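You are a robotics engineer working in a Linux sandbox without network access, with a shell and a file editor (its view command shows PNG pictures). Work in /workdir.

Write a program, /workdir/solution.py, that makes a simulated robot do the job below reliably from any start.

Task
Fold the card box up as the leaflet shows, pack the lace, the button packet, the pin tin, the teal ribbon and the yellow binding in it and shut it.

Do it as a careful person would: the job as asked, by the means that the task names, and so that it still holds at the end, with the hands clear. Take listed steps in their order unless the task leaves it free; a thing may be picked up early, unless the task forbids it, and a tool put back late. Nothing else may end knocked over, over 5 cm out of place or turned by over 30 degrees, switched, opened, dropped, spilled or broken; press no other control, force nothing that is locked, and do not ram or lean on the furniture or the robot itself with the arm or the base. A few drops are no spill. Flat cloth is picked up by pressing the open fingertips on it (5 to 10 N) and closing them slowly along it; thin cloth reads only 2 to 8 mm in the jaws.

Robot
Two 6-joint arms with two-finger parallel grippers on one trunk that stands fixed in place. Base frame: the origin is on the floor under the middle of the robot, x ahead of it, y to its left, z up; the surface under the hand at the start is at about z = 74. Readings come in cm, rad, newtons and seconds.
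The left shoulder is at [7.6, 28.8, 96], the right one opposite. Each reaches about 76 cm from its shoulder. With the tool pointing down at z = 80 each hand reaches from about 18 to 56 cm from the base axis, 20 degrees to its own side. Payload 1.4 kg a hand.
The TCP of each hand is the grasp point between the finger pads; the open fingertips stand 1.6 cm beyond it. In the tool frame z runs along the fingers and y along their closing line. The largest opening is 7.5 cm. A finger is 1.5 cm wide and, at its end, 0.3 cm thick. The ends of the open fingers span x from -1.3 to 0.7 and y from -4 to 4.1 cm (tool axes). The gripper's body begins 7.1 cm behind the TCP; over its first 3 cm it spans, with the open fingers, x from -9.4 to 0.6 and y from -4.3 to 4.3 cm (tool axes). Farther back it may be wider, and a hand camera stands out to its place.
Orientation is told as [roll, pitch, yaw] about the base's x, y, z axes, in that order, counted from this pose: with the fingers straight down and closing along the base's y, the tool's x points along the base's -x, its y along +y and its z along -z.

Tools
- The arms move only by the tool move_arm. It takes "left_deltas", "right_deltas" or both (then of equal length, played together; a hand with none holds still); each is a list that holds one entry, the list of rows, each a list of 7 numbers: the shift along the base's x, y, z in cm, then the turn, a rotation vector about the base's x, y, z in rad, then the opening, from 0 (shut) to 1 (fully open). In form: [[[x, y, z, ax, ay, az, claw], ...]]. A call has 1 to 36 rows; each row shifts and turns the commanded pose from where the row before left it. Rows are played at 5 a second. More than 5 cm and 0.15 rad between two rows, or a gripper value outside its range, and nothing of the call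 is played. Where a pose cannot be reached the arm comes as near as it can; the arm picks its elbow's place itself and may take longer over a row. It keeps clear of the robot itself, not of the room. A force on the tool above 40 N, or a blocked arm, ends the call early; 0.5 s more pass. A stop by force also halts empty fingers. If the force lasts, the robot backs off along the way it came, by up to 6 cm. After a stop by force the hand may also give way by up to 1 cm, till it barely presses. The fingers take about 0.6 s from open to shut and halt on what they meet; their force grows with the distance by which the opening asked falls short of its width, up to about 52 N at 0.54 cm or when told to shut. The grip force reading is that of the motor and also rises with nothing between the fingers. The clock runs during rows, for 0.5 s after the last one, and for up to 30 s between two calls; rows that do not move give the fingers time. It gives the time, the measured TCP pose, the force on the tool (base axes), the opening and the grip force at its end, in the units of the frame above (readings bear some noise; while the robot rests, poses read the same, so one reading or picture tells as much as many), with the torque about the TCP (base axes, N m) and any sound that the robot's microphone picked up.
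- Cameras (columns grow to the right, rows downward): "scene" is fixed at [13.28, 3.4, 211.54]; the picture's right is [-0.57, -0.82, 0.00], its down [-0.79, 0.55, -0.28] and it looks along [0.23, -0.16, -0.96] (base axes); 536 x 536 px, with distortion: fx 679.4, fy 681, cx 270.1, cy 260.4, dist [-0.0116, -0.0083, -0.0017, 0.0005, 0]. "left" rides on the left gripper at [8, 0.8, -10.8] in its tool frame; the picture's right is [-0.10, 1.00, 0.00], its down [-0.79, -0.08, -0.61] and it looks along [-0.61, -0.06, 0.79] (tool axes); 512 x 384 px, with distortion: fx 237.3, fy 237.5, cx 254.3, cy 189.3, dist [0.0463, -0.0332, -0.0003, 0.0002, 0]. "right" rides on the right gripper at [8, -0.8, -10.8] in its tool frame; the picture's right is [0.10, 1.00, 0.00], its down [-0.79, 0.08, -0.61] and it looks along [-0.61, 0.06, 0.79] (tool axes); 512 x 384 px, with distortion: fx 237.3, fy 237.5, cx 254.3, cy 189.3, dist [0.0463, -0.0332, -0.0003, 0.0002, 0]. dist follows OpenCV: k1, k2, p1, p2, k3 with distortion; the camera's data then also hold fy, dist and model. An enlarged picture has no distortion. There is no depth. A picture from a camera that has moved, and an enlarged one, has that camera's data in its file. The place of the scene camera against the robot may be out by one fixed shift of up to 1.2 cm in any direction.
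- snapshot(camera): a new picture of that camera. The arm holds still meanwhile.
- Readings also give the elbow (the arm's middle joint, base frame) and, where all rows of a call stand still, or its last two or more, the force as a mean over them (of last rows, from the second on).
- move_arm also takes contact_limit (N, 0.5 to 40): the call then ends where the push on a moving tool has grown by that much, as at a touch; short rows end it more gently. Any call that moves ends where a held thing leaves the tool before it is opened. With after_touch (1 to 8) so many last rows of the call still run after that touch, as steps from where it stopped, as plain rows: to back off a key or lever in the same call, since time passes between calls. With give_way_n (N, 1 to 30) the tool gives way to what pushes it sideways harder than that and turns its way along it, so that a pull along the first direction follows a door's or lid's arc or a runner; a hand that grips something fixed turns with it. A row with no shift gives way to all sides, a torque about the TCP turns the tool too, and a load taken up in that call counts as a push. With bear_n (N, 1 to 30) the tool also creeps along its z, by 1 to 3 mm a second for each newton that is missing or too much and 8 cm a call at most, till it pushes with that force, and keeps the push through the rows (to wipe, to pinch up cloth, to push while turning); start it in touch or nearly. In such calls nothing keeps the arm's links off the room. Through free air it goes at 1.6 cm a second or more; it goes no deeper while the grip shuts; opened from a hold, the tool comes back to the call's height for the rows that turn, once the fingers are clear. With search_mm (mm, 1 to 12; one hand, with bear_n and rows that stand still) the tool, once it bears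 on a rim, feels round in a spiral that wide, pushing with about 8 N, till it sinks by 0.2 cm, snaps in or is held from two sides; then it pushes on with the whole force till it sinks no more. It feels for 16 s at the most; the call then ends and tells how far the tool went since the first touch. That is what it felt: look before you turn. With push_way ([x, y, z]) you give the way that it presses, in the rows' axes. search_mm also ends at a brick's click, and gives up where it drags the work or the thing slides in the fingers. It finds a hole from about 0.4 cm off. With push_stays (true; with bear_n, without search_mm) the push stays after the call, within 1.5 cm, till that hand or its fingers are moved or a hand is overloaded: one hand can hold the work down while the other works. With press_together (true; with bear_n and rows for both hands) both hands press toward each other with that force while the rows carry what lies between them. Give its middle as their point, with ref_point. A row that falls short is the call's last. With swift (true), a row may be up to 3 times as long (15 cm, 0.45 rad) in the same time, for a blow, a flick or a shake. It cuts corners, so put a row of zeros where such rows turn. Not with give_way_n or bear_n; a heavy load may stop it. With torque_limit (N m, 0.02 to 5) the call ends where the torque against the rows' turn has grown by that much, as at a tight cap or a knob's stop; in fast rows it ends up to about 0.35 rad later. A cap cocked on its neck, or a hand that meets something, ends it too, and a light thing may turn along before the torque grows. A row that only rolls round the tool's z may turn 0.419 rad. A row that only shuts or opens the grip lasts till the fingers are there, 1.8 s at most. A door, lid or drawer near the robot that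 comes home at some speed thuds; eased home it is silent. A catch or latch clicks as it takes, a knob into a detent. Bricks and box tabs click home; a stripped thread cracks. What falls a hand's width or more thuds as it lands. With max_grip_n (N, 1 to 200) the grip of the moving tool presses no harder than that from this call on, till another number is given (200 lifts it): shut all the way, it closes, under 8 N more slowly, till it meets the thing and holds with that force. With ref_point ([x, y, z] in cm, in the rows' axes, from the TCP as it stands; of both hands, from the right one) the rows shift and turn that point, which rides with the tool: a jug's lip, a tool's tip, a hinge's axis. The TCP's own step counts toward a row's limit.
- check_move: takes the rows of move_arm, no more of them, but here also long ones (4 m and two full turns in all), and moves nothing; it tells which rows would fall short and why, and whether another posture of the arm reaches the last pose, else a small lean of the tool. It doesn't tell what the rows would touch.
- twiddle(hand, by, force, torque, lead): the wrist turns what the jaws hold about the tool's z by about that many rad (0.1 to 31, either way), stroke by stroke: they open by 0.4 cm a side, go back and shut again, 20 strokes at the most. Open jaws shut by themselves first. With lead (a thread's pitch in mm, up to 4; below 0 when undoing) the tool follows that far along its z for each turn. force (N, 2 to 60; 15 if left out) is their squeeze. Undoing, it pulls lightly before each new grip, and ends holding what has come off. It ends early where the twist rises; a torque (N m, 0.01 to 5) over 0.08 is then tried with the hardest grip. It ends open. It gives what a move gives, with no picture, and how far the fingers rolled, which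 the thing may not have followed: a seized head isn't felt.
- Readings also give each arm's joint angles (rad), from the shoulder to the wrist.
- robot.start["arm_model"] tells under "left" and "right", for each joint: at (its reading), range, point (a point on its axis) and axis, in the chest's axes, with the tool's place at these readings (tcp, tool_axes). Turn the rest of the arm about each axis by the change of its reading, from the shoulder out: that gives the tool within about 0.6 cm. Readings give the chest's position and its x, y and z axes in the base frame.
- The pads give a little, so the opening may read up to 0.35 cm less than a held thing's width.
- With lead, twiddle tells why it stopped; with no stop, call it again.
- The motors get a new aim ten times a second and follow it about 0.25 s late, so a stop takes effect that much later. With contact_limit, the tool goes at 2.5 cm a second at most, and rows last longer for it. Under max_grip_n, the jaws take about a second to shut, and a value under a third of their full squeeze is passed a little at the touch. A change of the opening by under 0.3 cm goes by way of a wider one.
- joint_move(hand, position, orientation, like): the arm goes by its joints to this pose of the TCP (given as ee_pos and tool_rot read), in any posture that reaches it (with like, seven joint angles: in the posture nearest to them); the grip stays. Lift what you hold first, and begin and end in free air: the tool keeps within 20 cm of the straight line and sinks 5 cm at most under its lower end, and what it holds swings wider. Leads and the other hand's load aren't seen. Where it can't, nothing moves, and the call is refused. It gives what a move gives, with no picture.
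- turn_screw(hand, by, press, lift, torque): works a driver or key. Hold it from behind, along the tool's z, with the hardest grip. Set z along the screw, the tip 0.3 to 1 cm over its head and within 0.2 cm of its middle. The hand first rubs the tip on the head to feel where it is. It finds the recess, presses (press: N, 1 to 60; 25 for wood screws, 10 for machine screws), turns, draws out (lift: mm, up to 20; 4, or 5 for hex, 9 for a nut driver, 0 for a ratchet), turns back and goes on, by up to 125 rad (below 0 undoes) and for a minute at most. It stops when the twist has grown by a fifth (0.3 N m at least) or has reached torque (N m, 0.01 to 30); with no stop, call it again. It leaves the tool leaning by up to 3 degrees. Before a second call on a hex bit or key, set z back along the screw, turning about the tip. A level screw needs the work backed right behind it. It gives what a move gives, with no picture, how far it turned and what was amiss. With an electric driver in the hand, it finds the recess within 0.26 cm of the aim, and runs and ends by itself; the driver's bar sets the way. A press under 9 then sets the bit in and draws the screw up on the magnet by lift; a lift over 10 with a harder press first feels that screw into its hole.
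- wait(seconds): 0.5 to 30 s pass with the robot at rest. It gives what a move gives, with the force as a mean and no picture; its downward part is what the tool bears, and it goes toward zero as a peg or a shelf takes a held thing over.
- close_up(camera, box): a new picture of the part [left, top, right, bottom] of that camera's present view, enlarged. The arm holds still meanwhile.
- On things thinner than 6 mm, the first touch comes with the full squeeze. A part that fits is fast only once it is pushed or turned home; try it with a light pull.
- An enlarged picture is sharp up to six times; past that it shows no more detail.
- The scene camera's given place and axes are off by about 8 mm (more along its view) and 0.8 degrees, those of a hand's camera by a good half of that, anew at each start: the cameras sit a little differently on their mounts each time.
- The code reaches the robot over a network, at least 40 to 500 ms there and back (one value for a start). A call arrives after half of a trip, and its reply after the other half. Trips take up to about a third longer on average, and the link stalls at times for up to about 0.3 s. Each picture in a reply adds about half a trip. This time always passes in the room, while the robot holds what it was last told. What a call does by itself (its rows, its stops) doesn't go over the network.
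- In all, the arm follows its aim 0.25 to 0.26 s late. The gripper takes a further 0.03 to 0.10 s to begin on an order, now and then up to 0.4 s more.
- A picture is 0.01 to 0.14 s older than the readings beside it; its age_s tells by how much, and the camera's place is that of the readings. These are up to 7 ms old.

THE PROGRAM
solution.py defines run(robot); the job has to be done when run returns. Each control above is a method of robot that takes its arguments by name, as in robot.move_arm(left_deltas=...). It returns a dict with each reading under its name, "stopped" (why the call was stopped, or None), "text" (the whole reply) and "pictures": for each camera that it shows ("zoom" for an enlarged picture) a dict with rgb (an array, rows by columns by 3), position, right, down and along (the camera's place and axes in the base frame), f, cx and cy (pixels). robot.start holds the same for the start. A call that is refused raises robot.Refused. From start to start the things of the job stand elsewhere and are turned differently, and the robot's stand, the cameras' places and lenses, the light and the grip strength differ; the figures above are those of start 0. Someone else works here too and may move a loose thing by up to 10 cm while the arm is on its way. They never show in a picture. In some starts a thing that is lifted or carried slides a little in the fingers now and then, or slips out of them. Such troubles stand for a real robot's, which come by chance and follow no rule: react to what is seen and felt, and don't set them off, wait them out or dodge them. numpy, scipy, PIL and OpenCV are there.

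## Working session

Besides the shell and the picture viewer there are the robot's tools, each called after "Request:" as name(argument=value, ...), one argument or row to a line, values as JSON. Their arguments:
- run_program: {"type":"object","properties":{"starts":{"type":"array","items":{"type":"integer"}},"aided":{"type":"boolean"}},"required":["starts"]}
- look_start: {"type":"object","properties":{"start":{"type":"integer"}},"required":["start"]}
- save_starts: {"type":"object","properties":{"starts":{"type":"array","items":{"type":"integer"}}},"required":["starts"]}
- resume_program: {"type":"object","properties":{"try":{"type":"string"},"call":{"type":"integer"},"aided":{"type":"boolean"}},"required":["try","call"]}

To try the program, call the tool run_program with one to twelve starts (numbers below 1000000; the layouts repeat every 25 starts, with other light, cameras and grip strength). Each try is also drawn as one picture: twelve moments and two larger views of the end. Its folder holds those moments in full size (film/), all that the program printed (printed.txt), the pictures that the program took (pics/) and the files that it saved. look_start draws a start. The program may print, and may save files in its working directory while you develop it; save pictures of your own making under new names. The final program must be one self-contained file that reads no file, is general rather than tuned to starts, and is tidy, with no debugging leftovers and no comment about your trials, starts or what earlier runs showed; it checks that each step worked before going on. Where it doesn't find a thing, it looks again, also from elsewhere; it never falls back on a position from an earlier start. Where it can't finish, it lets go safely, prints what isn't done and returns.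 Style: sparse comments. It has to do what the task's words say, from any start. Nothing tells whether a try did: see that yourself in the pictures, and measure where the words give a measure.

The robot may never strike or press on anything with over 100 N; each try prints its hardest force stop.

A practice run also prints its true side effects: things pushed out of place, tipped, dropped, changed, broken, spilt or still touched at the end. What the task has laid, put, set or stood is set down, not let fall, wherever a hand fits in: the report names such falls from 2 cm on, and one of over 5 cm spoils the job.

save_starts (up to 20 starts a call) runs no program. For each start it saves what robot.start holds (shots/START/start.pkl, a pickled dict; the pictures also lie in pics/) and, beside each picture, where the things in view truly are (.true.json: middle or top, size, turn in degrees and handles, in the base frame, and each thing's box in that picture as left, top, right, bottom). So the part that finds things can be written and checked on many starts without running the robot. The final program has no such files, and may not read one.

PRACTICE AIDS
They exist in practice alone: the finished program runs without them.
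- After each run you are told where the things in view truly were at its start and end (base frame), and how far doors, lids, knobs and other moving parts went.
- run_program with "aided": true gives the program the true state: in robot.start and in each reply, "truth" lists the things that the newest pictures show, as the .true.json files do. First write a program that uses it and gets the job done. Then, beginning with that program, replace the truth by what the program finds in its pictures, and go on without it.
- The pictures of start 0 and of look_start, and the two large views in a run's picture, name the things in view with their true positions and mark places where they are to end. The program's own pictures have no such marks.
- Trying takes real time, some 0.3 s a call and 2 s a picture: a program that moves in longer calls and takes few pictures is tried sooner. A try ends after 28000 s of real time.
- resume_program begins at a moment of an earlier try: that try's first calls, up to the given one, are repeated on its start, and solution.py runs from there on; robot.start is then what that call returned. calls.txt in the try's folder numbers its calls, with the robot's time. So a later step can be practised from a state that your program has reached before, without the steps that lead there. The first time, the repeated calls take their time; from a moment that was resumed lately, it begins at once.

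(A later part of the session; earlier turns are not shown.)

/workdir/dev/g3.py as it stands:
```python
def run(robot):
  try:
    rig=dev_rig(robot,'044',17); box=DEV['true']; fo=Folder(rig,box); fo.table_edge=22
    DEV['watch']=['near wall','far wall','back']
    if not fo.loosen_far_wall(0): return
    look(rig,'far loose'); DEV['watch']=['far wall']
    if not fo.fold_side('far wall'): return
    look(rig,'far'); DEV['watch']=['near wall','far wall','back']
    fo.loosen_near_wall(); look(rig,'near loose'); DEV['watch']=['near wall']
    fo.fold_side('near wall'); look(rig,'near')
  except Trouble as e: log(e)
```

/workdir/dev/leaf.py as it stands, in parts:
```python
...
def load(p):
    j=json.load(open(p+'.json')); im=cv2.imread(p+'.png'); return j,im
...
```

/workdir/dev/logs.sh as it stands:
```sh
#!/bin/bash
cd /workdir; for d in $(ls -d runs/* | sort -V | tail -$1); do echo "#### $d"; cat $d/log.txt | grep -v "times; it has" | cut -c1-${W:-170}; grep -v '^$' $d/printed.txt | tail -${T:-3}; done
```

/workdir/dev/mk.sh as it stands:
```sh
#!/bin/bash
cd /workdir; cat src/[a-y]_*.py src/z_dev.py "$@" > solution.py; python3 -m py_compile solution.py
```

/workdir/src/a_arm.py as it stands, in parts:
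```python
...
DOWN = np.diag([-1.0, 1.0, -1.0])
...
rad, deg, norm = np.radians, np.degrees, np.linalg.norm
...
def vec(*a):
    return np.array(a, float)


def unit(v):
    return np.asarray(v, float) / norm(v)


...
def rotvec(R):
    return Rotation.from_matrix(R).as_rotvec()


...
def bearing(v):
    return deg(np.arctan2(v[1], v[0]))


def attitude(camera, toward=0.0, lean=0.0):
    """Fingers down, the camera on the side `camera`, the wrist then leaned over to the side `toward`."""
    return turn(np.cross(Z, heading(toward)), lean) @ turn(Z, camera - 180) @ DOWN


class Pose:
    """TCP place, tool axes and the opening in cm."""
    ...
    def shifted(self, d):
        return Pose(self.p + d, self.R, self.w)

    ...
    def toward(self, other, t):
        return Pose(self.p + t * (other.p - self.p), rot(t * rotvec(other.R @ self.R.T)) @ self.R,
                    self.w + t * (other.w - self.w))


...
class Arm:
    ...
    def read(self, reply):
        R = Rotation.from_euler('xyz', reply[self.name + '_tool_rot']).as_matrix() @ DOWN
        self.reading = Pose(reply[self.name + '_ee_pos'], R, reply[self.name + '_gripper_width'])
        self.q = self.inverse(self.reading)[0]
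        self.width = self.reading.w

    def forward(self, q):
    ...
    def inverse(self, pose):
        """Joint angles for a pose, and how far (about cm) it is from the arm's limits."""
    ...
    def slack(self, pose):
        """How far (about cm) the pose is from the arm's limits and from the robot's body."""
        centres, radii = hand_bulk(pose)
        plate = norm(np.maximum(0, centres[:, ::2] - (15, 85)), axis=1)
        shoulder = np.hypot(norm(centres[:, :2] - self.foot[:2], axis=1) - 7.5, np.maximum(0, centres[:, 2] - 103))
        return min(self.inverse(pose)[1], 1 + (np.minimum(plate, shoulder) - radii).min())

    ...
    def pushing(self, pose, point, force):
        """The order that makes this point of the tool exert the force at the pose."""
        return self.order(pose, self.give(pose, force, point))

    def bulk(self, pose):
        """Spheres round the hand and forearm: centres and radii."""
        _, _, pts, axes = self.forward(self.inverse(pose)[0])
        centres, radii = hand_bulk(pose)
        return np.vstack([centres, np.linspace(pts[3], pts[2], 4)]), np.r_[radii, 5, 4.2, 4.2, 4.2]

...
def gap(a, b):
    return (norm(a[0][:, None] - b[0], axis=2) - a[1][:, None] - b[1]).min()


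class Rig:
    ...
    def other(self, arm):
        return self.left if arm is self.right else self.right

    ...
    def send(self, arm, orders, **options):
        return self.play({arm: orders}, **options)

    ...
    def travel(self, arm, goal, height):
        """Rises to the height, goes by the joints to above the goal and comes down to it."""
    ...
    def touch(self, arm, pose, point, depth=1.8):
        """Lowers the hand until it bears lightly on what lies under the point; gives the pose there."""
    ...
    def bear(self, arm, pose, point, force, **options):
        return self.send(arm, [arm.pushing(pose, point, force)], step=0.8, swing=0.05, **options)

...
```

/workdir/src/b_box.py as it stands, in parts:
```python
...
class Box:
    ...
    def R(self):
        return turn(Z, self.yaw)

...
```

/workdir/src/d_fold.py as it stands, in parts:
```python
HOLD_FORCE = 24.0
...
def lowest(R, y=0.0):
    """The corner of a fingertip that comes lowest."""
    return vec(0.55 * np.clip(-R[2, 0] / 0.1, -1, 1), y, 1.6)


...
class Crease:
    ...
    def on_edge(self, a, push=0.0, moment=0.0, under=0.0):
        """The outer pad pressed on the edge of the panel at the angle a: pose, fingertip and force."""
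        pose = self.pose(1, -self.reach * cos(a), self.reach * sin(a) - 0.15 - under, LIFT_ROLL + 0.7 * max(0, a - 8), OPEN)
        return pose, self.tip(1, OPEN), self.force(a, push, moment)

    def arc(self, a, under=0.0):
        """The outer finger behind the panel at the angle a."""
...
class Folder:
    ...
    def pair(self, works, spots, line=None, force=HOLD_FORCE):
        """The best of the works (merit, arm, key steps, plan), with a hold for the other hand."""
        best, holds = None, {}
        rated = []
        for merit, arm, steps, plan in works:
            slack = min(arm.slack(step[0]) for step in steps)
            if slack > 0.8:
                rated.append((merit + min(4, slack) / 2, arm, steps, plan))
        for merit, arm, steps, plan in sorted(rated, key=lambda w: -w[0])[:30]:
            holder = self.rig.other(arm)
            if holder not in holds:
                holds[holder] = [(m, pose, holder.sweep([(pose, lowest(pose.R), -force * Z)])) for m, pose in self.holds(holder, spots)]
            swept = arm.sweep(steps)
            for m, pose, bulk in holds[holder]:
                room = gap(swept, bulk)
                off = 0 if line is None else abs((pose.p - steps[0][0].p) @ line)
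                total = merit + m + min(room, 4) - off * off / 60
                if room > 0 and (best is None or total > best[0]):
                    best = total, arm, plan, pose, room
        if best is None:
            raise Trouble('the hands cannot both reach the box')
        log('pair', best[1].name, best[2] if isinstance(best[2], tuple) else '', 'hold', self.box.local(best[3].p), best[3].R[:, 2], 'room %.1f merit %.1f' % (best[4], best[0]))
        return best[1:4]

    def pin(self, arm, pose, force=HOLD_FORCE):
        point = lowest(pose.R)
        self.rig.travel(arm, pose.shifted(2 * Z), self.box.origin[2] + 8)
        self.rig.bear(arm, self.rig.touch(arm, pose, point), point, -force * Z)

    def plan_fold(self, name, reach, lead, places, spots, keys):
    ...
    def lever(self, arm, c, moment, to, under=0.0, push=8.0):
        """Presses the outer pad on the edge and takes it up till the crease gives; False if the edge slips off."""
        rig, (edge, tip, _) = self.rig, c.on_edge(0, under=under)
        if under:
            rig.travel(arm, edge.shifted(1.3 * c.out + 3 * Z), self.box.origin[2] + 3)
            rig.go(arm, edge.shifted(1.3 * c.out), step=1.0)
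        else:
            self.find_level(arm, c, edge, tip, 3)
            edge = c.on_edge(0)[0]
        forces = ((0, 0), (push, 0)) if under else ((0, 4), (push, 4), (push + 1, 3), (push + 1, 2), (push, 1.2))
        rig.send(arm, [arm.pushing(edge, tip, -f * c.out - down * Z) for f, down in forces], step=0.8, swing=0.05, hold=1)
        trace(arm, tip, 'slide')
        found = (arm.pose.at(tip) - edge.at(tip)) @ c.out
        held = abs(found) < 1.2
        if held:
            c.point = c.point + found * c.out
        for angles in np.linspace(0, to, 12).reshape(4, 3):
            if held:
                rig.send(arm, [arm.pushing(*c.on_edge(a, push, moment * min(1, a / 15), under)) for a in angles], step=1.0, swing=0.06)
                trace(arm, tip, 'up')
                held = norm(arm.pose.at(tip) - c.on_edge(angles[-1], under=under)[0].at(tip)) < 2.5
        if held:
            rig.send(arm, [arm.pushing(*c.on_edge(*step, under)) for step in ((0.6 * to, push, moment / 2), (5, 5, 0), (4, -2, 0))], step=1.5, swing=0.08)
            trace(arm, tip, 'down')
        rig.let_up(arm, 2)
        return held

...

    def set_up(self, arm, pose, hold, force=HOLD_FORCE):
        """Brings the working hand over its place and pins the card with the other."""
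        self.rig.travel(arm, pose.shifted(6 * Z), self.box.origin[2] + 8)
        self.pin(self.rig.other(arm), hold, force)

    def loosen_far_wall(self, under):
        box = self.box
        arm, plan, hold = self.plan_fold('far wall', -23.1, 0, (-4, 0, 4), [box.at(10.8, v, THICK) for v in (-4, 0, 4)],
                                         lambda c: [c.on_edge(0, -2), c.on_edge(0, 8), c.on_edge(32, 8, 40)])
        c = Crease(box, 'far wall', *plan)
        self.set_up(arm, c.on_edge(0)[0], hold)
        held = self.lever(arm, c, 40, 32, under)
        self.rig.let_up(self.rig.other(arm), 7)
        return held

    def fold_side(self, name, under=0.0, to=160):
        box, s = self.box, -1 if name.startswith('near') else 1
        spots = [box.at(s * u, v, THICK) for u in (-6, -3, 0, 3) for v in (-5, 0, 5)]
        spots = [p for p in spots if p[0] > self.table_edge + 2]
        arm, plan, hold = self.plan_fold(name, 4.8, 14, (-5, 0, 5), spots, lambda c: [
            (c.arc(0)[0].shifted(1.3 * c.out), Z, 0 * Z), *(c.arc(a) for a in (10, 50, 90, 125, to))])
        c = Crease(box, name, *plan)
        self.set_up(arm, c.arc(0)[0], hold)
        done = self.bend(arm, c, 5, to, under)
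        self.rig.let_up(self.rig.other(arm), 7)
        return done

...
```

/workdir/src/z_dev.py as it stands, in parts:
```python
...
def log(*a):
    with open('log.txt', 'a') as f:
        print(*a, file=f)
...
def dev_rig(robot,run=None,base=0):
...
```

Request:
resume_program(
  try="044_start14",
  call=17,
  aided=true,
)

```text
start 14: the program ran to its end; ended at 55 s after 14 calls; force stops 0; side effects: none; picture: runs/045_start14/film.png
truly, at the start (base frame, cm): card box middle [40.1, -4.6, 74.1], turned 10.0 degrees; lace middle [35.9, 34.5, 74.9], turned 166.0 degrees; card box inside top [40.1, -4.4, 74.3], turned 10.0 degrees; button packet middle [62.3, 33.9, 74.9], turned -16.0 degrees; pin tin middle [60.5, -25.9, 74.9], turned -12.0 degrees; teal ribbon middle [42.0, -30.7, 74.9], turned 151.0 degrees; yellow binding middle [49.5, -43.3, 74.9], turned 73.0 degrees; card box left back ear middle [26.9, 3.7, 74.1], turned to 0.0 degrees (shut 90.0, open 0.0); card box left lid wing middle [26.0, 14.1, 74.1], turned to 0.0 degrees (shut 90.0, open 0.0); card box back wall middle [38.2, 5.8, 74.1], turned to -0.0 degrees (shut 90.0, open 0.0); card box left side middle [28.7, -6.6, 74.1], turned to 0.0 degrees (shut 90.0, open 0.0); card box lid middle [36.4, 15.7, 74.1], turned to 0.0 degrees (shut 90.0, open 0.0); card box left front ear middle [30.6, -17.2, 74.1], turned to -0.0 degrees (shut 90.0, open 0.0); card box front wall middle [42.0, -15.0, 74.1], turned to -0.0 degrees (shut 90.0, open 0.0); card box wall top middle [42.5, -17.7, 74.1], turned to -0.0 degrees (shut 90.0, open 0.0); card box lid flap middle [34.7, 25.2, 74.1], turned to 0.0 degrees (shut 90.0, open 0.0)
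truly, at the end (base frame, cm): card box middle [39.1, -7.6, 74.2], turned 2.0 degrees; lace middle [35.9, 34.5, 74.9], turned 166.0 degrees; card box inside top [39.1, -7.4, 74.3], turned 2.0 degrees; button packet middle [62.3, 33.9, 74.9], turned -16.0 degrees; pin tin middle [60.5, -25.9, 74.9], turned -12.0 degrees; teal ribbon middle [42.0, -30.7, 74.9], turned 151.0 degrees; yellow binding middle [49.5, -43.3, 74.9], turned 73.0 degrees; card box left side middle [27.5, -7.9, 74.2], turned to -0.1 degrees (shut 90.0, open 0.0); card box left back ear middle [27.2, 2.6, 74.2], turned to 0.1 degrees (shut 90.0, open 0.0); card box right side middle [50.6, -7.2, 74.1], turned to 0.0 degrees (shut 90.0, open 0.0); card box right front ear middle [50.9, -18.0, 74.2], turned to 0.1 degrees (shut 90.0, open 0.0); card box back wall middle [38.8, 3.0, 74.2], turned to -0.0 degrees (shut 90.0, open 0.0); card box front wall middle [39.4, -18.1, 74.2], turned to 0.1 degrees (shut 90.0, open 0.0); card box left front ear middle [27.8, -18.6, 74.2], turned to 0.0 degrees (shut 90.0, open 0.0); card box wall top middle [39.4, -20.9, 74.2], turned to -0.0 degrees (shut 90.0, open 0.0); card box inner wall middle [39.5, -23.6, 74.2], turned to -0.0 degrees (shut 90.0, open 0.0)
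truly, parts that move: card box left back ear turns from 90 (shut) to 0 (open) degrees: 0 at the start, 0 to 0.1 on the way, 0.1 at the end; card box left lid wing turns from 90 (shut) to 0 (open) degrees: 0 at the start, 0 to 0.2 on the way, 0.2 at the end; card box back wall turns from 90 (shut) to 0 (open) degrees: -0 at the start, -0 to -0 on the way, -0 at the end; card box left side turns from 90 (shut) to 0 (open) degrees: 0 at the start, -0.1 to 0.1 on the way, -0.1 at the end; card box lid turns from 90 (shut) to 0 (open) degrees: 0 at the start, 0 to 0 on the way, 0 at the end; card box left front ear turns from 90 (shut) to 0 (open) degrees: -0 at the start, -0 to -0 on the way, 0 at the end; card box front wall turns from 90 (shut) to 0 (open) degrees: -0 at the start, -0 to 0.1 on the way, 0.1 at the end; card box wall top turns from 90 (shut) to 0 (open) degrees: -0 at the start, -0 to -0 on the way, -0 at the end
```

```bash
cd /workdir; dev/logs.sh 1
```

```text
#### runs/045_start14
pair left (4, 1, 10, -23.1, 0) hold [10.99 -4.53  1.9 ] [ 0.18  0.44 -0.88] room 3.8 merit 4.7
touch l tip [-15.33   4.28   0.4 ] F [ 0.92 -1.21 -6.75] w7.43 lag0.04 1.1 (39.0 -7.7 3) nW0 fW-0 B-0
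slide l tip [-12.62   4.2    0.57] F [ 5.34 -0.67 -0.72] w7.48 lag0.08 3.4 (39.1 -7.5 2) nW-0 fW0 B-0
```

```bash
cd /workdir; sed -i 's/held = abs(found) < 1.2/held = abs(found) < 2.2/' src/d_fold.py; dev/mk.sh dev/g3.py
```

```text
(no output)
```

Request:
resume_program(
  try="044_start14",
  call=17,
  aided=true,
)

```text
start 14: the program ran to its end; ended at 56 s after 15 calls; force stops 0; side effects: none; picture: runs/046_start14/film.png
truly, at the start (base frame, cm): card box middle [40.1, -4.6, 74.1], turned 10.0 degrees; lace middle [35.9, 34.5, 74.9], turned 166.0 degrees; card box inside top [40.1, -4.4, 74.3], turned 10.0 degrees; button packet middle [62.3, 33.9, 74.9], turned -16.0 degrees; pin tin middle [60.5, -25.9, 74.9], turned -12.0 degrees; teal ribbon middle [42.0, -30.7, 74.9], turned 151.0 degrees; yellow binding middle [49.5, -43.3, 74.9], turned 73.0 degrees; card box left back ear middle [26.9, 3.7, 74.1], turned to 0.0 degrees (shut 90.0, open 0.0); card box left lid wing middle [26.0, 14.1, 74.1], turned to 0.0 degrees (shut 90.0, open 0.0); card box back wall middle [38.2, 5.8, 74.1], turned to -0.0 degrees (shut 90.0, open 0.0); card box left side middle [28.7, -6.6, 74.1], turned to 0.0 degrees (shut 90.0, open 0.0); card box lid middle [36.4, 15.7, 74.1], turned to 0.0 degrees (shut 90.0, open 0.0); card box left front ear middle [30.6, -17.2, 74.1], turned to -0.0 degrees (shut 90.0, open 0.0); card box front wall middle [42.0, -15.0, 74.1], turned to -0.0 degrees (shut 90.0, open 0.0); card box wall top middle [42.5, -17.7, 74.1], turned to -0.0 degrees (shut 90.0, open 0.0); card box lid flap middle [34.7, 25.2, 74.1], turned to 0.0 degrees (shut 90.0, open 0.0)
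truly, at the end (base frame, cm): card box middle [39.5, -7.0, 74.2], turned -2.0 degrees; lace middle [35.9, 34.5, 74.9], turned 166.0 degrees; card box inside top [39.5, -6.8, 74.3], turned -2.0 degrees; button packet middle [62.3, 33.9, 74.9], turned -16.0 degrees; pin tin middle [60.5, -25.9, 74.9], turned -12.0 degrees; teal ribbon middle [42.0, -30.7, 74.9], turned 151.0 degrees; yellow binding middle [49.5, -43.3, 74.9], turned 73.0 degrees; card box left side middle [28.0, -6.6, 74.2], turned to -0.1 degrees (shut 90.0, open 0.0); card box right side middle [51.1, -7.4, 74.1], turned to 0.0 degrees (shut 90.0, open 0.0); card box right front ear middle [50.7, -18.1, 74.2], turned to 0.1 degrees (shut 90.0, open 0.0); card box left back ear middle [28.3, 3.9, 74.2], turned to 0.1 degrees (shut 90.0, open 0.0); card box back wall middle [39.9, 3.6, 74.2], turned to -0.0 degrees (shut 90.0, open 0.0); card box front wall middle [39.2, -17.6, 74.2], turned to 0.0 degrees (shut 90.0, open 0.0); card box left front ear middle [27.6, -17.4, 74.2], turned to 0.0 degrees (shut 90.0, open 0.0); card box wall top middle [39.1, -20.3, 74.2], turned to -0.0 degrees (shut 90.0, open 0.0); card box inner wall middle [39.0, -23.0, 74.2], turned to -0.0 degrees (shut 90.0, open 0.0)
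truly, parts that move: card box left back ear turns from 90 (shut) to 0 (open) degrees: 0 at the start, 0 to 0.1 on the way, 0.1 at the end; card box left lid wing turns from 90 (shut) to 0 (open) degrees: 0 at the start, 0 to 0.2 on the way, 0.2 at the end; card box back wall turns from 90 (shut) to 0 (open) degrees: -0 at the start, -0 to -0 on the way, -0 at the end; card box left side turns from 90 (shut) to 0 (open) degrees: 0 at the start, -0.1 to 0.1 on the way, -0.1 at the end; card box lid turns from 90 (shut) to 0 (open) degrees: 0 at the start, 0 to 0 on the way, 0 at the end; card box left front ear turns from 90 (shut) to 0 (open) degrees: -0 at the start, -0 to -0 on the way, 0 at the end; card box front wall turns from 90 (shut) to 0 (open) degrees: -0 at the start, -0 to 0.1 on the way, 0 at the end; card box wall top turns from 90 (shut) to 0 (open) degrees: -0 at the start, -0 to -0 on the way, -0 at the end
```

```bash
cd /workdir; dev/logs.sh 1
```

```text
#### runs/046_start14
pair left (4, 1, 10, -23.1, 0) hold [10.99 -4.53  1.9 ] [ 0.18  0.44 -0.88] room 3.8 merit 4.7
touch l tip [-15.19   4.2    0.43] F [ 0.89 -1.16 -6.81] w7.43 lag0.03 1.2 (38.9 -7.7 3) nW0 fW-0 B-0
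slide l tip [-12.68   3.98   0.55] F [ 5.28 -0.54 -0.48] w7.47 lag0.09 3.4 (39.1 -7.5 1) nW-0 fW0 B-0
up l tip [-8.56  1.96  3.57] F [0.18 0.37 1.86] w7.43 lag0.02 0.7 (39.6 -7.0 -2) nW-0 fW-0 B0
```

```bash
cd /workdir; python3 - <<'E'
s=open('src/d_fold.py').read()
s=s.replace("off * off / 60","off * off / 6")
s=s.replace("""    def pin(self, arm, pose, force=HOLD_FORCE):
        point = lowest(pose.R)
        self.rig.travel(arm, pose.shifted(2 * Z), self.box.origin[2] + 8)
        self.rig.bear(arm, self.rig.touch(arm, pose, point), point, -force * Z)
""","""    def pin(self, arm, pose, force=HOLD_FORCE, brace=0.0):
        point = lowest(pose.R)
        self.rig.travel(arm, pose.shifted(2 * Z), self.box.origin[2] + 8)
        pose = self.rig.touch(arm, pose, point)
        self.rig.send(arm, [arm.pushing(pose, point, -force * Z + k * brace) for k in (0, 1)], step=0.8, swing=0.05)
""")
s=s.replace("def set_up(self, arm, pose, hold, force=HOLD_FORCE):","def set_up(self, arm, pose, hold, force=HOLD_FORCE, brace=0.0):").replace("self.pin(self.rig.other(arm), hold, force)","self.pin(self.rig.other(arm), hold, force, brace)")
s=s.replace("self.set_up(arm, c.on_edge(0)[0], hold)","self.set_up(arm, c.on_edge(0)[0], hold, brace=4 * c.out)")
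s=s.replace("self.set_up(arm, c.arc(0)[0], hold)","self.set_up(arm, c.arc(0)[0], hold, brace=3 * c.out)")
open('src/d_fold.py','w').write(s)
E
dev/mk.sh dev/g3.py
```

```text
(no output)
```

Request:
resume_program(
  try="044_start14",
  call=17,
  aided=true,
)

```text
start 14: the program ran to its end; ended at 189 s after 86 calls; force stops 0; side effects: none; picture: runs/047_start14/film.png
truly, at the start (base frame, cm): card box middle [40.1, -4.6, 74.1], turned 10.0 degrees; lace middle [35.9, 34.5, 74.9], turned 166.0 degrees; card box inside top [40.1, -4.4, 74.3], turned 10.0 degrees; button packet middle [62.3, 33.9, 74.9], turned -16.0 degrees; pin tin middle [60.5, -25.9, 74.9], turned -12.0 degrees; teal ribbon middle [42.0, -30.7, 74.9], turned 151.0 degrees; yellow binding middle [49.5, -43.3, 74.9], turned 73.0 degrees; card box left back ear middle [26.9, 3.7, 74.1], turned to 0.0 degrees (shut 90.0, open 0.0); card box left lid wing middle [26.0, 14.1, 74.1], turned to 0.0 degrees (shut 90.0, open 0.0); card box back wall middle [38.2, 5.8, 74.1], turned to -0.0 degrees (shut 90.0, open 0.0); card box left side middle [28.7, -6.6, 74.1], turned to 0.0 degrees (shut 90.0, open 0.0); card box lid middle [36.4, 15.7, 74.1], turned to 0.0 degrees (shut 90.0, open 0.0); card box left front ear middle [30.6, -17.2, 74.1], turned to -0.0 degrees (shut 90.0, open 0.0); card box front wall middle [42.0, -15.0, 74.1], turned to -0.0 degrees (shut 90.0, open 0.0); card box wall top middle [42.5, -17.7, 74.1], turned to -0.0 degrees (shut 90.0, open 0.0); card box lid flap middle [34.7, 25.2, 74.1], turned to 0.0 degrees (shut 90.0, open 0.0)
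truly, at the end (base frame, cm): card box middle [39.0, -7.7, 74.1], turned 3.0 degrees; lace middle [35.9, 34.5, 74.9], turned 166.0 degrees; card box inside top [39.0, -7.5, 74.3], turned 3.0 degrees; button packet middle [62.3, 33.9, 74.9], turned -16.0 degrees; pin tin middle [60.5, -25.9, 74.9], turned -12.0 degrees; teal ribbon middle [42.0, -30.7, 74.9], turned 151.0 degrees; yellow binding middle [49.5, -43.3, 74.9], turned 73.0 degrees; card box left front ear middle [28.1, -19.0, 74.5], turned to 0.1 degrees (shut 90.0, open 0.0); card box lid flap middle [37.5, 22.5, 74.2], turned to 0.2 degrees (shut 90.0, open 0.0); card box inner wall middle [39.8, -23.7, 74.2], turned to -0.0 degrees (shut 90.0, open 0.0); card box wall top middle [39.7, -21.0, 74.2], turned to -0.0 degrees (shut 90.0, open 0.0); card box front wall middle [39.6, -18.3, 74.2], turned to 0.4 degrees (shut 90.0, open 0.0); card box left lid wing middle [27.5, 12.7, 74.2], turned to 1.4 degrees (shut 90.0, open 0.0); card box lid middle [38.0, 12.9, 74.2], turned to -0.0 degrees (shut 90.0, open 0.0); card box left side middle [27.5, -8.3, 74.5], turned to 8.8 degrees (shut 90.0, open 0.0); card box right front ear middle [49.2, -18.0, 76.5], turned to -2.7 degrees (shut 90.0, open 0.0)
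truly, parts that move: card box left back ear turns from 90 (shut) to 0 (open) degrees: 0 at the start, 0 to 1.1 on the way, 1.1 at the end; card box left lid wing turns from 90 (shut) to 0 (open) degrees: 0 at the start, 0 to 3.8 on the way, 1.4 at the end; card box back wall turns from 90 (shut) to 0 (open) degrees: -0 at the start, -0 to 9.9 on the way, 0 at the end; card box left side turns from 90 (shut) to 0 (open) degrees: 0 at the start, 0 to 33.7 on the way, 8.8 at the end; card box lid turns from 90 (shut) to 0 (open) degrees: 0 at the start, 0 to 0 on the way, -0 at the end; card box left front ear turns from 90 (shut) to 0 (open) degrees: -0 at the start, -0 to 0.1 on the way, 0.1 at the end; card box front wall turns from 90 (shut) to 0 (open) degrees: -0 at the start, -0 to 0.4 on the way, 0.4 at the end; card box wall top turns from 90 (shut) to 0 (open) degrees: -0 at the start, -0 to -0 on the way, -0 at the end
```

```bash
cd /workdir; dev/logs.sh 1
```

```text
#### runs/047_start14
pair right (4, -1, 30, -23.1, 0) hold [11.15  4.44  1.9 ] [ 0.06 -0.47 -0.88] room 3.5 merit 2.8
touch r tip [-15.4    4.1    0.23] F [  2.09   5.53 -14.78] w7.44 lag0.04 1.0 (39.0 -7.7 2) nW0 fW0 B0
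slide r tip [-13.81   3.48   0.35] F [ 7.85  1.89 -4.04] w7.51 lag0.15 5.9 (39.0 -7.7 2) nW-0 fW0 B0
up r tip [-13.8   3.5   2.2] F [ 7.35 -0.34  2.89] w7.51 lag0.14 6.6 (39.1 -7.7 2 tilt(4, 74.8)) nW1 fW4 B2
up r tip [-13.42   3.44   5.64] F [7.78 0.12 1.72] w7.51 lag0.16 6.7 (39.3 -7.7 2 tilt(12, 76.1)) nW4 fW12 B4
up r tip [-12.65   3.38   9.08] F [ 7.77  0.86 -0.87] w7.51 lag0.16 6.2 (39.7 -7.7 2 tilt(21, 77.5)) nW5 fW21 B6
up r tip [-11.57   3.56  12.22] F [ 7.53  0.95 -2.28] w7.50 lag0.17 5.7 (40.3 -7.7 3 tilt(30, 78.7)) nW6 fW30 B9
down r tip [-15.07   3.64   1.57] F [-0.42 -0.19  0.61] w7.41 lag0.01 0.3 (39.1 -7.7 2 tilt(4, 74.8)) nW1 fW4 B0
== far loose call 39 t74 (39.0 -7.7 2) nW1 fW7? fw1?
pair right (5, -1, -20, 4.8, 14) hold [-6.74 -4.76  1.8 ] [ 0.25 -0.4  -0.88] room 1.3 merit 0.3
touch r tip [15.2  -5.03  0.36] F [ 0.86  0.82 -3.2 ] w7.49 lag0.03 1.1 (39.1 -7.8 3) fW8
slide r tip [13.55 -5.17  0.31] F [-4.8   0.14 -1.87] w7.50 lag0.09 4.1 (39.1 -7.8 3) fW7
  . r tip [13.54 -5.08  1.  ] F [-4.59  0.38  1.74] w7.50 lag0.09 2.9 (39.1 -7.8 3) fW14
  . r tip [13.39 -5.1   1.32] F [-4.99  0.31  1.92] w7.50 lag0.10 3.2 (39.1 -7.8 3) fW19
  . r tip [13.29 -5.11  1.66] F [-5.53 -0.01  1.82] w7.05 lag0.12 3.5 (39.1 -7.8 3) fW22
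  . r tip [13.11 -5.07  2.16] F [-5.34 -0.46  2.5 ] w6.08 lag0.10 3.3 (39.1 -7.8 3 tilt(1, 74.2)) fW26
  . r tip [12.96 -5.05  2.72] F [-5.75 -0.89  3.43] w5.07 lag0.11 3.4 (39.1 -7.8 3 tilt(1, 74.3)) fW30
  . r tip [11.93 -5.02  4.01] F [-5.34 -0.6   2.77] w3.57 lag0.09 3.2 (39.0 -7.8 3 tilt(1, 74.3)) fW51
  . r tip [ 9.86 -5.04  4.63] F [-4.55  0.32 -0.51] w3.56 lag0.09 3.4 (39.0 -7.8 3) fW80
  . r tip [ 8.59 -4.93  4.2 ] F [-4.39  0.1  -1.55] w3.54 lag0.08 3.8 (39.0 -7.8 3) fW96
  . r tip [ 7.36 -4.96  3.72] F [-3.71  0.09 -2.81] w3.54 lag0.08 3.9 (39.0 -7.8 3) fW116
  . r tip [ 6.38 -4.97  3.07] F [-3.38 -0.61 -2.59] w3.54 lag0.07 3.8 (39.0 -7.8 3) fW135
  . r tip [ 6.35 -5.    2.96] F [-3.69 -1.01 -3.05] w3.54 lag0.09 4.4 (39.0 -7.8 3) fW135
  . r tip [ 6.25 -5.06  2.78] F [-4.01 -0.86 -5.2 ] w3.56 lag0.11 5.6 (39.0 -7.8 3) fW138
  . r tip [ 6.3  -5.04  2.47] F [-3.85 -0.73 -7.3 ] w3.56 lag0.12 6.5 (39.0 -7.8 3) fW139
  . r tip [ 6.31 -5.03  2.38] F [-3.54 -0.33 -9.08] w3.56 lag0.13 7.1 (39.0 -7.8 3) fW140
  . r tip [ 6.26 -5.03  2.33] F [-3.88 -0.2  -9.37] w3.57 lag0.14 7.4 (39.0 -7.8 3) fW141
  . r tip [ 6.21 -5.07  2.25] F [-4.38 -0.04 -9.42] w3.56 lag0.14 7.7 (39.0 -7.8 3) fW142
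NOTE ['right hand out of reach, approached as far as the arm can: row 11 (row 11: the arm would meet the other arm; short by 0.3 cm and 0.035 rad)']
== far call 71 t129 (39.0 -7.7 3) nW1 fW82 fF-3 fB-3? fw1?
pair right (5, -1, 0) hold [-10.7   5.    1.9] [ 0.  0. -1.] room 3.7 merit 6.3
tipped r tip [ 5.6  -4.95 13.63] F [-1.29  0.2   1.64] w0.22 lag0.01 0.5 (37.4 -7.9 3 tilt(34, 79.3)) nW34 fW90 B10
NOTE ['right hand out of reach, approached as far as the arm can: row 10 (row 10: the arm would meet the other arm; short by 1.2 cm and 0.087 rad)']
NOTE ['left hand out of reach, approached as far as the arm can: row 2 (row 2: the arm would meet the other arm; short by 1.6 cm and 0.087 rad)']
== near loose call 88 t163 (39.0 -7.7 3) nW9 fW82 fF-3 nB1 fB-3? nw1 fw1?
pair right (-5, 1, -10, 4.8, 14) hold [3.42 0.38 1.9 ] [-0.01 -0.47 -0.88] room 1.6 merit -2.1
NOTE ['right hand out of reach, approached as far as the arm can: row 2 (row 2: the arm would meet the other arm; short by 2.4 cm and 0.122 rad)']
NOTE ['left hand out of reach, approached as far as the arm can: row 2 (row 2: the arm would meet the other arm; short by 1.2 cm and 0.122 rad)']
NOTE ['left hand out of reach, approached as far as the arm can: row 1 (row 1: the arm would meet the other arm; short by 1.0 cm and 0.087 rad)']
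NOTE ['left hand out of reach, approached as far as the arm can: row 1 (row 1: the arm would meet the other arm; short by 0.4 cm and 0.035 rad)']
NOTE ['left hand out of reach, approached as far as the arm can: row 1 (row 1: the arm would meet the other arm; short by 0.8 cm and 0.017 rad)']
NOTE ['right hand out of reach, approached as far as the arm can: row 5 (row 5: the arm would meet the other arm; short by 1.3 cm and 0.052 rad)']
NOTE ['right hand out of reach, approached as far as the arm can: row 1 (row 1: the arm would meet the other arm; short by 1.0 cm and 0.017 rad)']
NOTE ['right hand out of reach, approached as far as the arm can: row 1 (row 1: the arm would meet the other arm; short by 0.3 cm and 0.0 rad)']
touch r tip [-7.17 -6.78  6.6 ] F [0. 0. 0.] w7.50 lag0.00 0.0 (39.0 -7.7 3) nW9
NOTE ['right hand out of reach, approached as far as the arm can: row 1 (row 1: the arm would meet the other arm; short by 0.8 cm and 0.035 rad)']
slide r tip [-7.18 -6.78  6.6 ] F [0. 0. 0.] w7.50 lag0.00 0.0 (39.0 -7.7 3) nW9
NOTE ['right hand out of reach, approached as far as the arm can: row 1 (row 1: the arm would meet the other arm; short by 0.7 cm and 0.052 rad)']
== near call 103 t189 (39.0 -7.7 3) nW9 fW82? fF-3 nB1? fB-3? nw1 fw1?
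```

```bash
cd /workdir; cat > dev/h1.py <<'E'
def run(robot):
    rig=dev_rig(robot,'038',3); rng=np.random.default_rng(0); data=[]
    def rand(arm,c):
        while True:
            p=c+vec(rng.uniform(-12,12),rng.uniform(-12,12),rng.uniform(2,12)); home=bearing(arm.foot-p)
            pose=Pose(p,attitude(home+rng.uniform(-100,100),rng.uniform(0,360),rng.uniform(0,35)),rng.choice([0,7.5]))
            if arm.slack(pose)>2: return pose
    def row(a,b): return [float(x) for x in (*(b.p-a.p),*rotvec(b.R@a.R.T),b.w/7.5)]
    while len(data)<400:
        c=vec(rng.uniform(32,44),rng.uniform(-15,5),74)
        A,B=[rig.left,rig.right][::rng.choice([-1,1])]
        a,b=rand(A,c),rand(B,c)
        if not -5<gap(A.bulk(a),B.bulk(b))<1: continue
        far=Pose(b.p+vec(-3,-14*B.sign,0),b.R,b.w)
        if B.slack(far)<1 or gap(A.bulk(a),B.bulk(far))<3: continue
        n=14
        rb=[row(B.sent,far),row(far,far)]+[row(far,far.toward(b,1/n))]*(n+3)
        ra=[row(A.sent,A.sent),row(A.sent,a)]+[row(a,a)]*(n+3)
        try: r=robot.check_move(**{A.name+'_deltas':[ra],B.name+'_deltas':[rb]})
        except robot.Refused as e: log('refused',e); continue
        data.append((A.name,vars(a),vars(b),vars(far),r['text']))
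        if len(data)<6: log(A.name,gap(A.bulk(a),B.bulk(b)),r['text'][:900])
    pickle.dump(data,open('coll.pkl','wb'))
E
dev/mk.sh dev/h1.py
```

```text
(no output)
```

Request:
resume_program(
  try="038_start14",
  call=3,
  aided=true,
)

```text
start 14: the program ran to its end; ended at 64 s after 401 calls; force stops 0; side effects: none; picture: runs/048_start14/film.png
truly, at the start (base frame, cm): card box middle [40.1, -4.6, 74.1], turned 10.0 degrees; lace middle [35.9, 34.5, 74.9], turned 166.0 degrees; card box inside top [40.1, -4.4, 74.3], turned 10.0 degrees; button packet middle [62.3, 33.9, 74.9], turned -16.0 degrees; pin tin middle [60.5, -25.9, 74.9], turned -12.0 degrees; teal ribbon middle [42.0, -30.7, 74.9], turned 151.0 degrees; yellow binding middle [49.5, -43.3, 74.9], turned 73.0 degrees; card box left back ear middle [26.9, 3.7, 74.1], turned to 0.0 degrees (shut 90.0, open 0.0); card box left lid wing middle [26.0, 14.1, 74.1], turned to 0.0 degrees (shut 90.0, open 0.0); card box back wall middle [38.2, 5.8, 74.1], turned to -0.0 degrees (shut 90.0, open 0.0); card box left side middle [28.7, -6.6, 74.1], turned to 0.0 degrees (shut 90.0, open 0.0); card box lid middle [36.4, 15.7, 74.1], turned to 0.0 degrees (shut 90.0, open 0.0); card box left front ear middle [30.6, -17.2, 74.1], turned to -0.0 degrees (shut 90.0, open 0.0); card box front wall middle [42.0, -15.0, 74.1], turned to -0.0 degrees (shut 90.0, open 0.0); card box wall top middle [42.5, -17.7, 74.1], turned to -0.0 degrees (shut 90.0, open 0.0); card box lid flap middle [34.7, 25.2, 74.1], turned to 0.0 degrees (shut 90.0, open 0.0)
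truly, at the end (base frame, cm): card box middle [40.1, -4.6, 74.1], turned 10.0 degrees; lace middle [35.9, 34.5, 74.9], turned 166.0 degrees; card box inside top [40.1, -4.4, 74.3], turned 10.0 degrees; button packet middle [62.3, 33.9, 74.9], turned -16.0 degrees; pin tin middle [60.5, -25.9, 74.9], turned -12.0 degrees; teal ribbon middle [42.0, -30.7, 74.9], turned 151.0 degrees; yellow binding middle [49.5, -43.3, 74.9], turned 73.0 degrees; card box lid flap middle [34.7, 25.2, 74.1], turned to 0.0 degrees (shut 90.0, open 0.0); card box left front ear middle [30.6, -17.2, 74.1], turned to -0.0 degrees (shut 90.0, open 0.0); card box lid middle [36.4, 15.7, 74.1], turned to 0.0 degrees (shut 90.0, open 0.0); card box left lid wing middle [26.0, 14.1, 74.1], turned to 0.0 degrees (shut 90.0, open 0.0); card box inner wall middle [42.9, -20.3, 74.1], turned to 0.0 degrees (shut 90.0, open 0.0); card box wall top middle [42.5, -17.7, 74.1], turned to -0.0 degrees (shut 90.0, open 0.0); card box front wall middle [42.0, -15.0, 74.1], turned to -0.0 degrees (shut 90.0, open 0.0); card box right lid wing middle [46.8, 17.9, 74.1], turned to 0.0 degrees (shut 90.0, open 0.0); card box left side middle [28.7, -6.6, 74.1], turned to 0.0 degrees (shut 90.0, open 0.0)
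truly, parts that move: card box left back ear turns from 90 (shut) to 0 (open) degrees: 0 at the start, 0 to 0 on the way, 0 at the end; card box left lid wing turns from 90 (shut) to 0 (open) degrees: 0 at the start, 0 to 0 on the way, 0 at the end; card box back wall turns from 90 (shut) to 0 (open) degrees: -0 at the start, -0 to -0 on the way, -0 at the end; card box left side turns from 90 (shut) to 0 (open) degrees: 0 at the start, 0 to 0 on the way, 0 at the end; card box lid turns from 90 (shut) to 0 (open) degrees: 0 at the start, 0 to 0 on the way, 0 at the end; card box left front ear turns from 90 (shut) to 0 (open) degrees: -0 at the start, -0 to -0 on the way, -0 at the end; card box front wall turns from 90 (shut) to 0 (open) degrees: -0 at the start, -0 to -0 on the way, -0 at the end; card box wall top turns from 90 (shut) to 0 (open) degrees: -0 at the start, -0 to -0 on the way, -0 at the end
```

```bash
cd /workdir; dev/logs.sh 1 | cut -c1-700
```

```text
#### runs/048_start14
right -0.050636805873270685 left hand would fall short: row 14, 15, 16, 17, 18, 19 (row 14: the arm would meet the other arm; short by 0.7 cm and 0.0 rad; another posture
right -0.17101604392819691 every row is in reach
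right -4.0790277040755445 left hand would fall short: row 9, 10, 11, 12, 13, 14, 15, 16, 17, 18, 19 (row 9: the arm would meet the other arm; short by 1.4 cm and 0.0 rad;
right -4.004272440843511 left hand would fall short: row 10, 11, 12, 13, 14, 15, 16, 17, 18, 19 (row 10: the arm would meet the other arm; short by 1.2 cm and 0.0 rad; no
left -1.0348475924457379 right hand would fall short: row 18, 19 (row 18: the arm would meet the other arm; short by 0.5 cm and 0.0 rad; no clear posture reaches the last
```

```bash
cd /workdir; cat > dev/coll.py <<'E'
import sys,pickle,re,glob
sys.path.insert(0,'.')
exec(open('src/a_arm.py').read())
from scipy.optimize import least_squares
start=pickle.load(open('shots/14/start.pkl','rb'))
arms={n:Arm(n,start) for n in ('left','right')}
D=pickle.load(open('runs/048_start14/coll.pkl','rb'))
S=[]
for name,a,b,far,text in D:
    A=arms[name]; B=arms['left' if name=='right' else 'right']; a,b,far=Pose(**a),Pose(**b),Pose(**far)
    m=re.search(B.name+r' hand would fall short: row (\d+)[\d, ]*\(row \d+: ([^;]*); short by ([\d.]+) cm',text)
    if A.name+' hand would' in text: continue
    step=(b.p-far.p)/14
    if not m:
        if 'every row' in text: S.append((A,a,B,far.shifted(17*step),0))
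        continue
    k=int(m[1])
    if k<4 or 'other arm' not in m[2]: continue
    S.append((A,a,B,far.shifted((k-2)*step-unit(step)*float(m[3])),1))
lab=np.array([s[4] for s in S]); print(len(S),lab.sum())
g=np.array([gap(A.bulk(a),B.bulk(b)) for A,a,B,b,_ in S]); print('old',np.percentile(g[lab==1],[0,5,25,50,75,95,100]),np.percentile(g[lab==0],[0,5,50]))
def pre(A,a):
    _,_,pts,axes=A.forward(A.inverse(a)[0]); return a.p,a.R,a.w,pts,A.sign
P=[[pre(s[0],s[1]) for s in S],[pre(s[2],s[3]) for s in S]]
P=[[np.array([x[i] for x in side]) for i in range(5)] for side in P]
# hand spheres: x,y,ywidth,z,r (mirrored in y)
H0=np.array([[0,0,.5,0,1.5],[-2,0,.5,-4,3.2],[-4.4,2,0,-9,4],[-4.4,0,0,-16,5],[3,0,0,-12,1.5],[8,0,0,-11.5,2.6],[-7,2,0,-9,2.5]],float)
x0=np.r_[H0.ravel(),5,4.2,4.2,4.2,4.2,4.2,4]
def bulk(x,side):
    p,R,w,pts,sg=side; H=x[:H0.size].reshape(H0.shape); C=[];r=[]
    for h in H:
        for s in (-1,1):
            loc=np.c_[np.full(len(w),h[0]),s*(h[1]+h[2]*w),np.full(len(w),h[3])]
            C.append(p+np.einsum('nij,nj->ni',R,loc)); r.append(h[4])
    rr=x[H0.size:]
    for t,q in zip(np.linspace(0,1,6),rr): C.append(pts[:,3]+(pts[:,2]-pts[:,3])*t); r.append(q)
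    C.append(pts[:,4]); r.append(rr[6])
    return np.stack(C,1),np.array(r)
def gaps(x):
    (a,ra),(b,rb)=bulk(x,P[0]),bulk(x,P[1])
    d=norm(a[:,:,None]-b[:,None],axis=3)-ra[:,None]-rb
    return d.reshape(len(d),-1).min(1)
def res(x):
    g=gaps(x); return np.r_[np.where(lab==1,g*np.where(g>0,2,1),np.minimum(g,0)),0.15*(x-x0)]
best=None
rng=np.random.default_rng(0)
for t in range(4):
    o=least_squares(res,x0+(t>0)*rng.normal(0,.4,len(x0)),max_nfev=40)
    if best is None or o.cost<best.cost: best=o
x=best.x; np.set_printoptions(precision=2,suppress=True)
print(x[:H0.size].reshape(H0.shape),x[H0.size:]); g=gaps(x); print(np.percentile(g[lab==1],[0,5,25,50,75,95,100]),np.percentile(g[lab==0],[0,5,50]))
E
python3 dev/coll.py
```

```text
392 319
old [-5.39702226 -3.55275535 -1.36490721  0.21039203  1.93942931  3.69891988
  5.59967137] [-6.40534388 -5.71483237 -2.21190425]
[[  3.53   0.13   1.49  -0.07   1.59]
 [ -0.85  -2.71   1.34  -6.11   0.01]
 [ -2.25   6.67  -0.21  -9.22  -0.23]
 [ -4.73   1.2    0.04 -17.11   3.69]
 [ -0.22  -3.41   0.04  -9.47   0.5 ]
 [  8.7   -0.14   0.02 -11.66   1.27]
 [ -9.94   2.49  -0.11  -6.73   0.93]] [5.74 3.91 1.96 2.59 5.03 4.2  5.22]
[-3.69 -1.68 -0.88 -0.2   0.18  0.73  1.75] [-2.05 -1.13  0.31]
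```

```bash
cd /workdir; python3 - <<'E'
src=open('dev/coll.py').read().split('def pre')[0]
exec(src)
np.set_printoptions(precision=1,suppress=True,linewidth=200)
names=['f+','f-','k+','k-','body','motor','stalk','cam','J4','fa1','fa2','elbow']
import collections
T=collections.defaultdict(list)
for (A,a,B,b,l),gg in zip(S,g):
    if not l: continue
    x,y=A.bulk(a),B.bulk(b); d=norm(x[0][:,None]-y[0],axis=2)-x[1][:,None]-y[1]; i,j=np.unravel_index(d.argmin(),d.shape)
    T[tuple(sorted((names[i],names[j])))].append((gg,a.w,b.w))
for k,v in sorted(T.items(),key=lambda t:-len(t[1])):
    v=np.array(v); print(k,len(v),np.percentile(v[:,0],[0,25,50,75,100]))
v=np.array([x for v in T.values() for x in v])
for wa in (0,7.5):
  for wb in (0,7.5): print(wa,wb,np.percentile(v[(v[:,1]==wa)&(v[:,2]==wb),0],[5,25,50,75,95]))
A=arms['right']; p=Pose(vec(35,-30,80),DOWN); print((A.forward(A.inverse(p)[0])[2]-p.p)@p.R)
E
```

```text
392 319
old [-5.39702226 -3.55275535 -1.36490721  0.21039203  1.93942931  3.69891988
  5.59967137] [-6.40534388 -5.71483237 -2.21190425]
('body', 'body') 116 [-5.2 -1.1  0.4  1.5  4. ]
('body', 'cam') 63 [-5.4 -2.7 -0.9  1.3  3.6]
('body', 'motor') 34 [-1.5  0.6  2.7  3.4  5.2]
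('cam', 'motor') 25 [-3.7 -1.5 -0.   1.7  5.6]
('body', 'k+') 21 [-4.7 -1.1  0.3  1.4  4. ]
('body', 'k-') 8 [-4.5 -2.2 -0.8  0.6  1.9]
('J4', 'J4') 7 [-0.1  0.6  1.9  2.5  3. ]
('J4', 'fa2') 6 [-3.1 -1.4 -0.5  0.2  1.7]
('k+', 'k-') 6 [-2.6 -1.9 -0.4  0.3  3.6]
('J4', 'cam') 5 [-0.6 -0.6 -0.2  0.4  2.7]
('cam', 'k+') 4 [-3.8 -3.2 -1.2  0.9  2.1]
('J4', 'motor') 4 [0.8 2.1 3.1 3.9 4.4]
('body', 'f+') 3 [-2.1 -0.6  0.9  1.2  1.6]
('cam', 'cam') 3 [-0.6  0.2  1.   1.5  1.9]
('J4', 'body') 3 [0.5 1.6 2.7 3.5 4.4]
('body', 'f-') 2 [-0.8 -0.2  0.4  1.1  1.7]
('k+', 'k+') 2 [-1.8 -1.  -0.2  0.7  1.5]
('f+', 'k+') 2 [-3.2 -2.8 -2.3 -1.9 -1.5]
('J4', 'fa1') 2 [-2.1 -1.2 -0.3  0.6  1.5]
('cam', 'stalk') 1 [-1.4 -1.4 -1.4 -1.4 -1.4]
('cam', 'k-') 1 [-1.7 -1.7 -1.7 -1.7 -1.7]
('k-', 'motor') 1 [1.1 1.1 1.1 1.1 1.1]
0 0 [-2.7 -0.7  0.8  2.   3.9]
0 7.5 [-3.3 -1.2  0.8  2.3  3.7]
7.5 0 [-4.1 -1.7 -0.3  1.2  3.1]
7.5 7.5 [-3.7 -1.7  0.2  1.9  3.5]
[[ 29.    0.  -11.9]
 [ 27.    0.  -16. ]
 [ 15.4   0.  -39.7]
 [ -4.4   0.  -24. ]
 [ -8.4  -0.  -16.6]
 [ -4.4  -0.  -13.1]]
```

```bash
cd /workdir; ls runs/047_start14/film | head -20; python3 -c "
from PIL import Image
import glob
f=sorted(glob.glob('runs/047_start14/film/*'))
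im=[Image.open(x).convert('RGB') for x in f]
print([i.size for i in im])
W=Image.new('RGB',(1608,1072))
for k,i in enumerate([im[j] for j in (3,5,7,8,10,11)]): W.paste(i.resize((536,536)),(k%3*536,k//3*536))
W.save('/tmp/a.png')"
```

```text
00_28s.png
01_28s.png
02_52s.png
03_66s.png
04_81s.png
05_92s.png
06_110s.png
07_125s.png
08_145s.png
09_162s.png
10_185s.png
11_189s.png
[(640, 400), (640, 400), (640, 400), (640, 400), (640, 400), (640, 400), (640, 400), (640, 400), (640, 400), (640, 400), (640, 400), (640, 400)]
```

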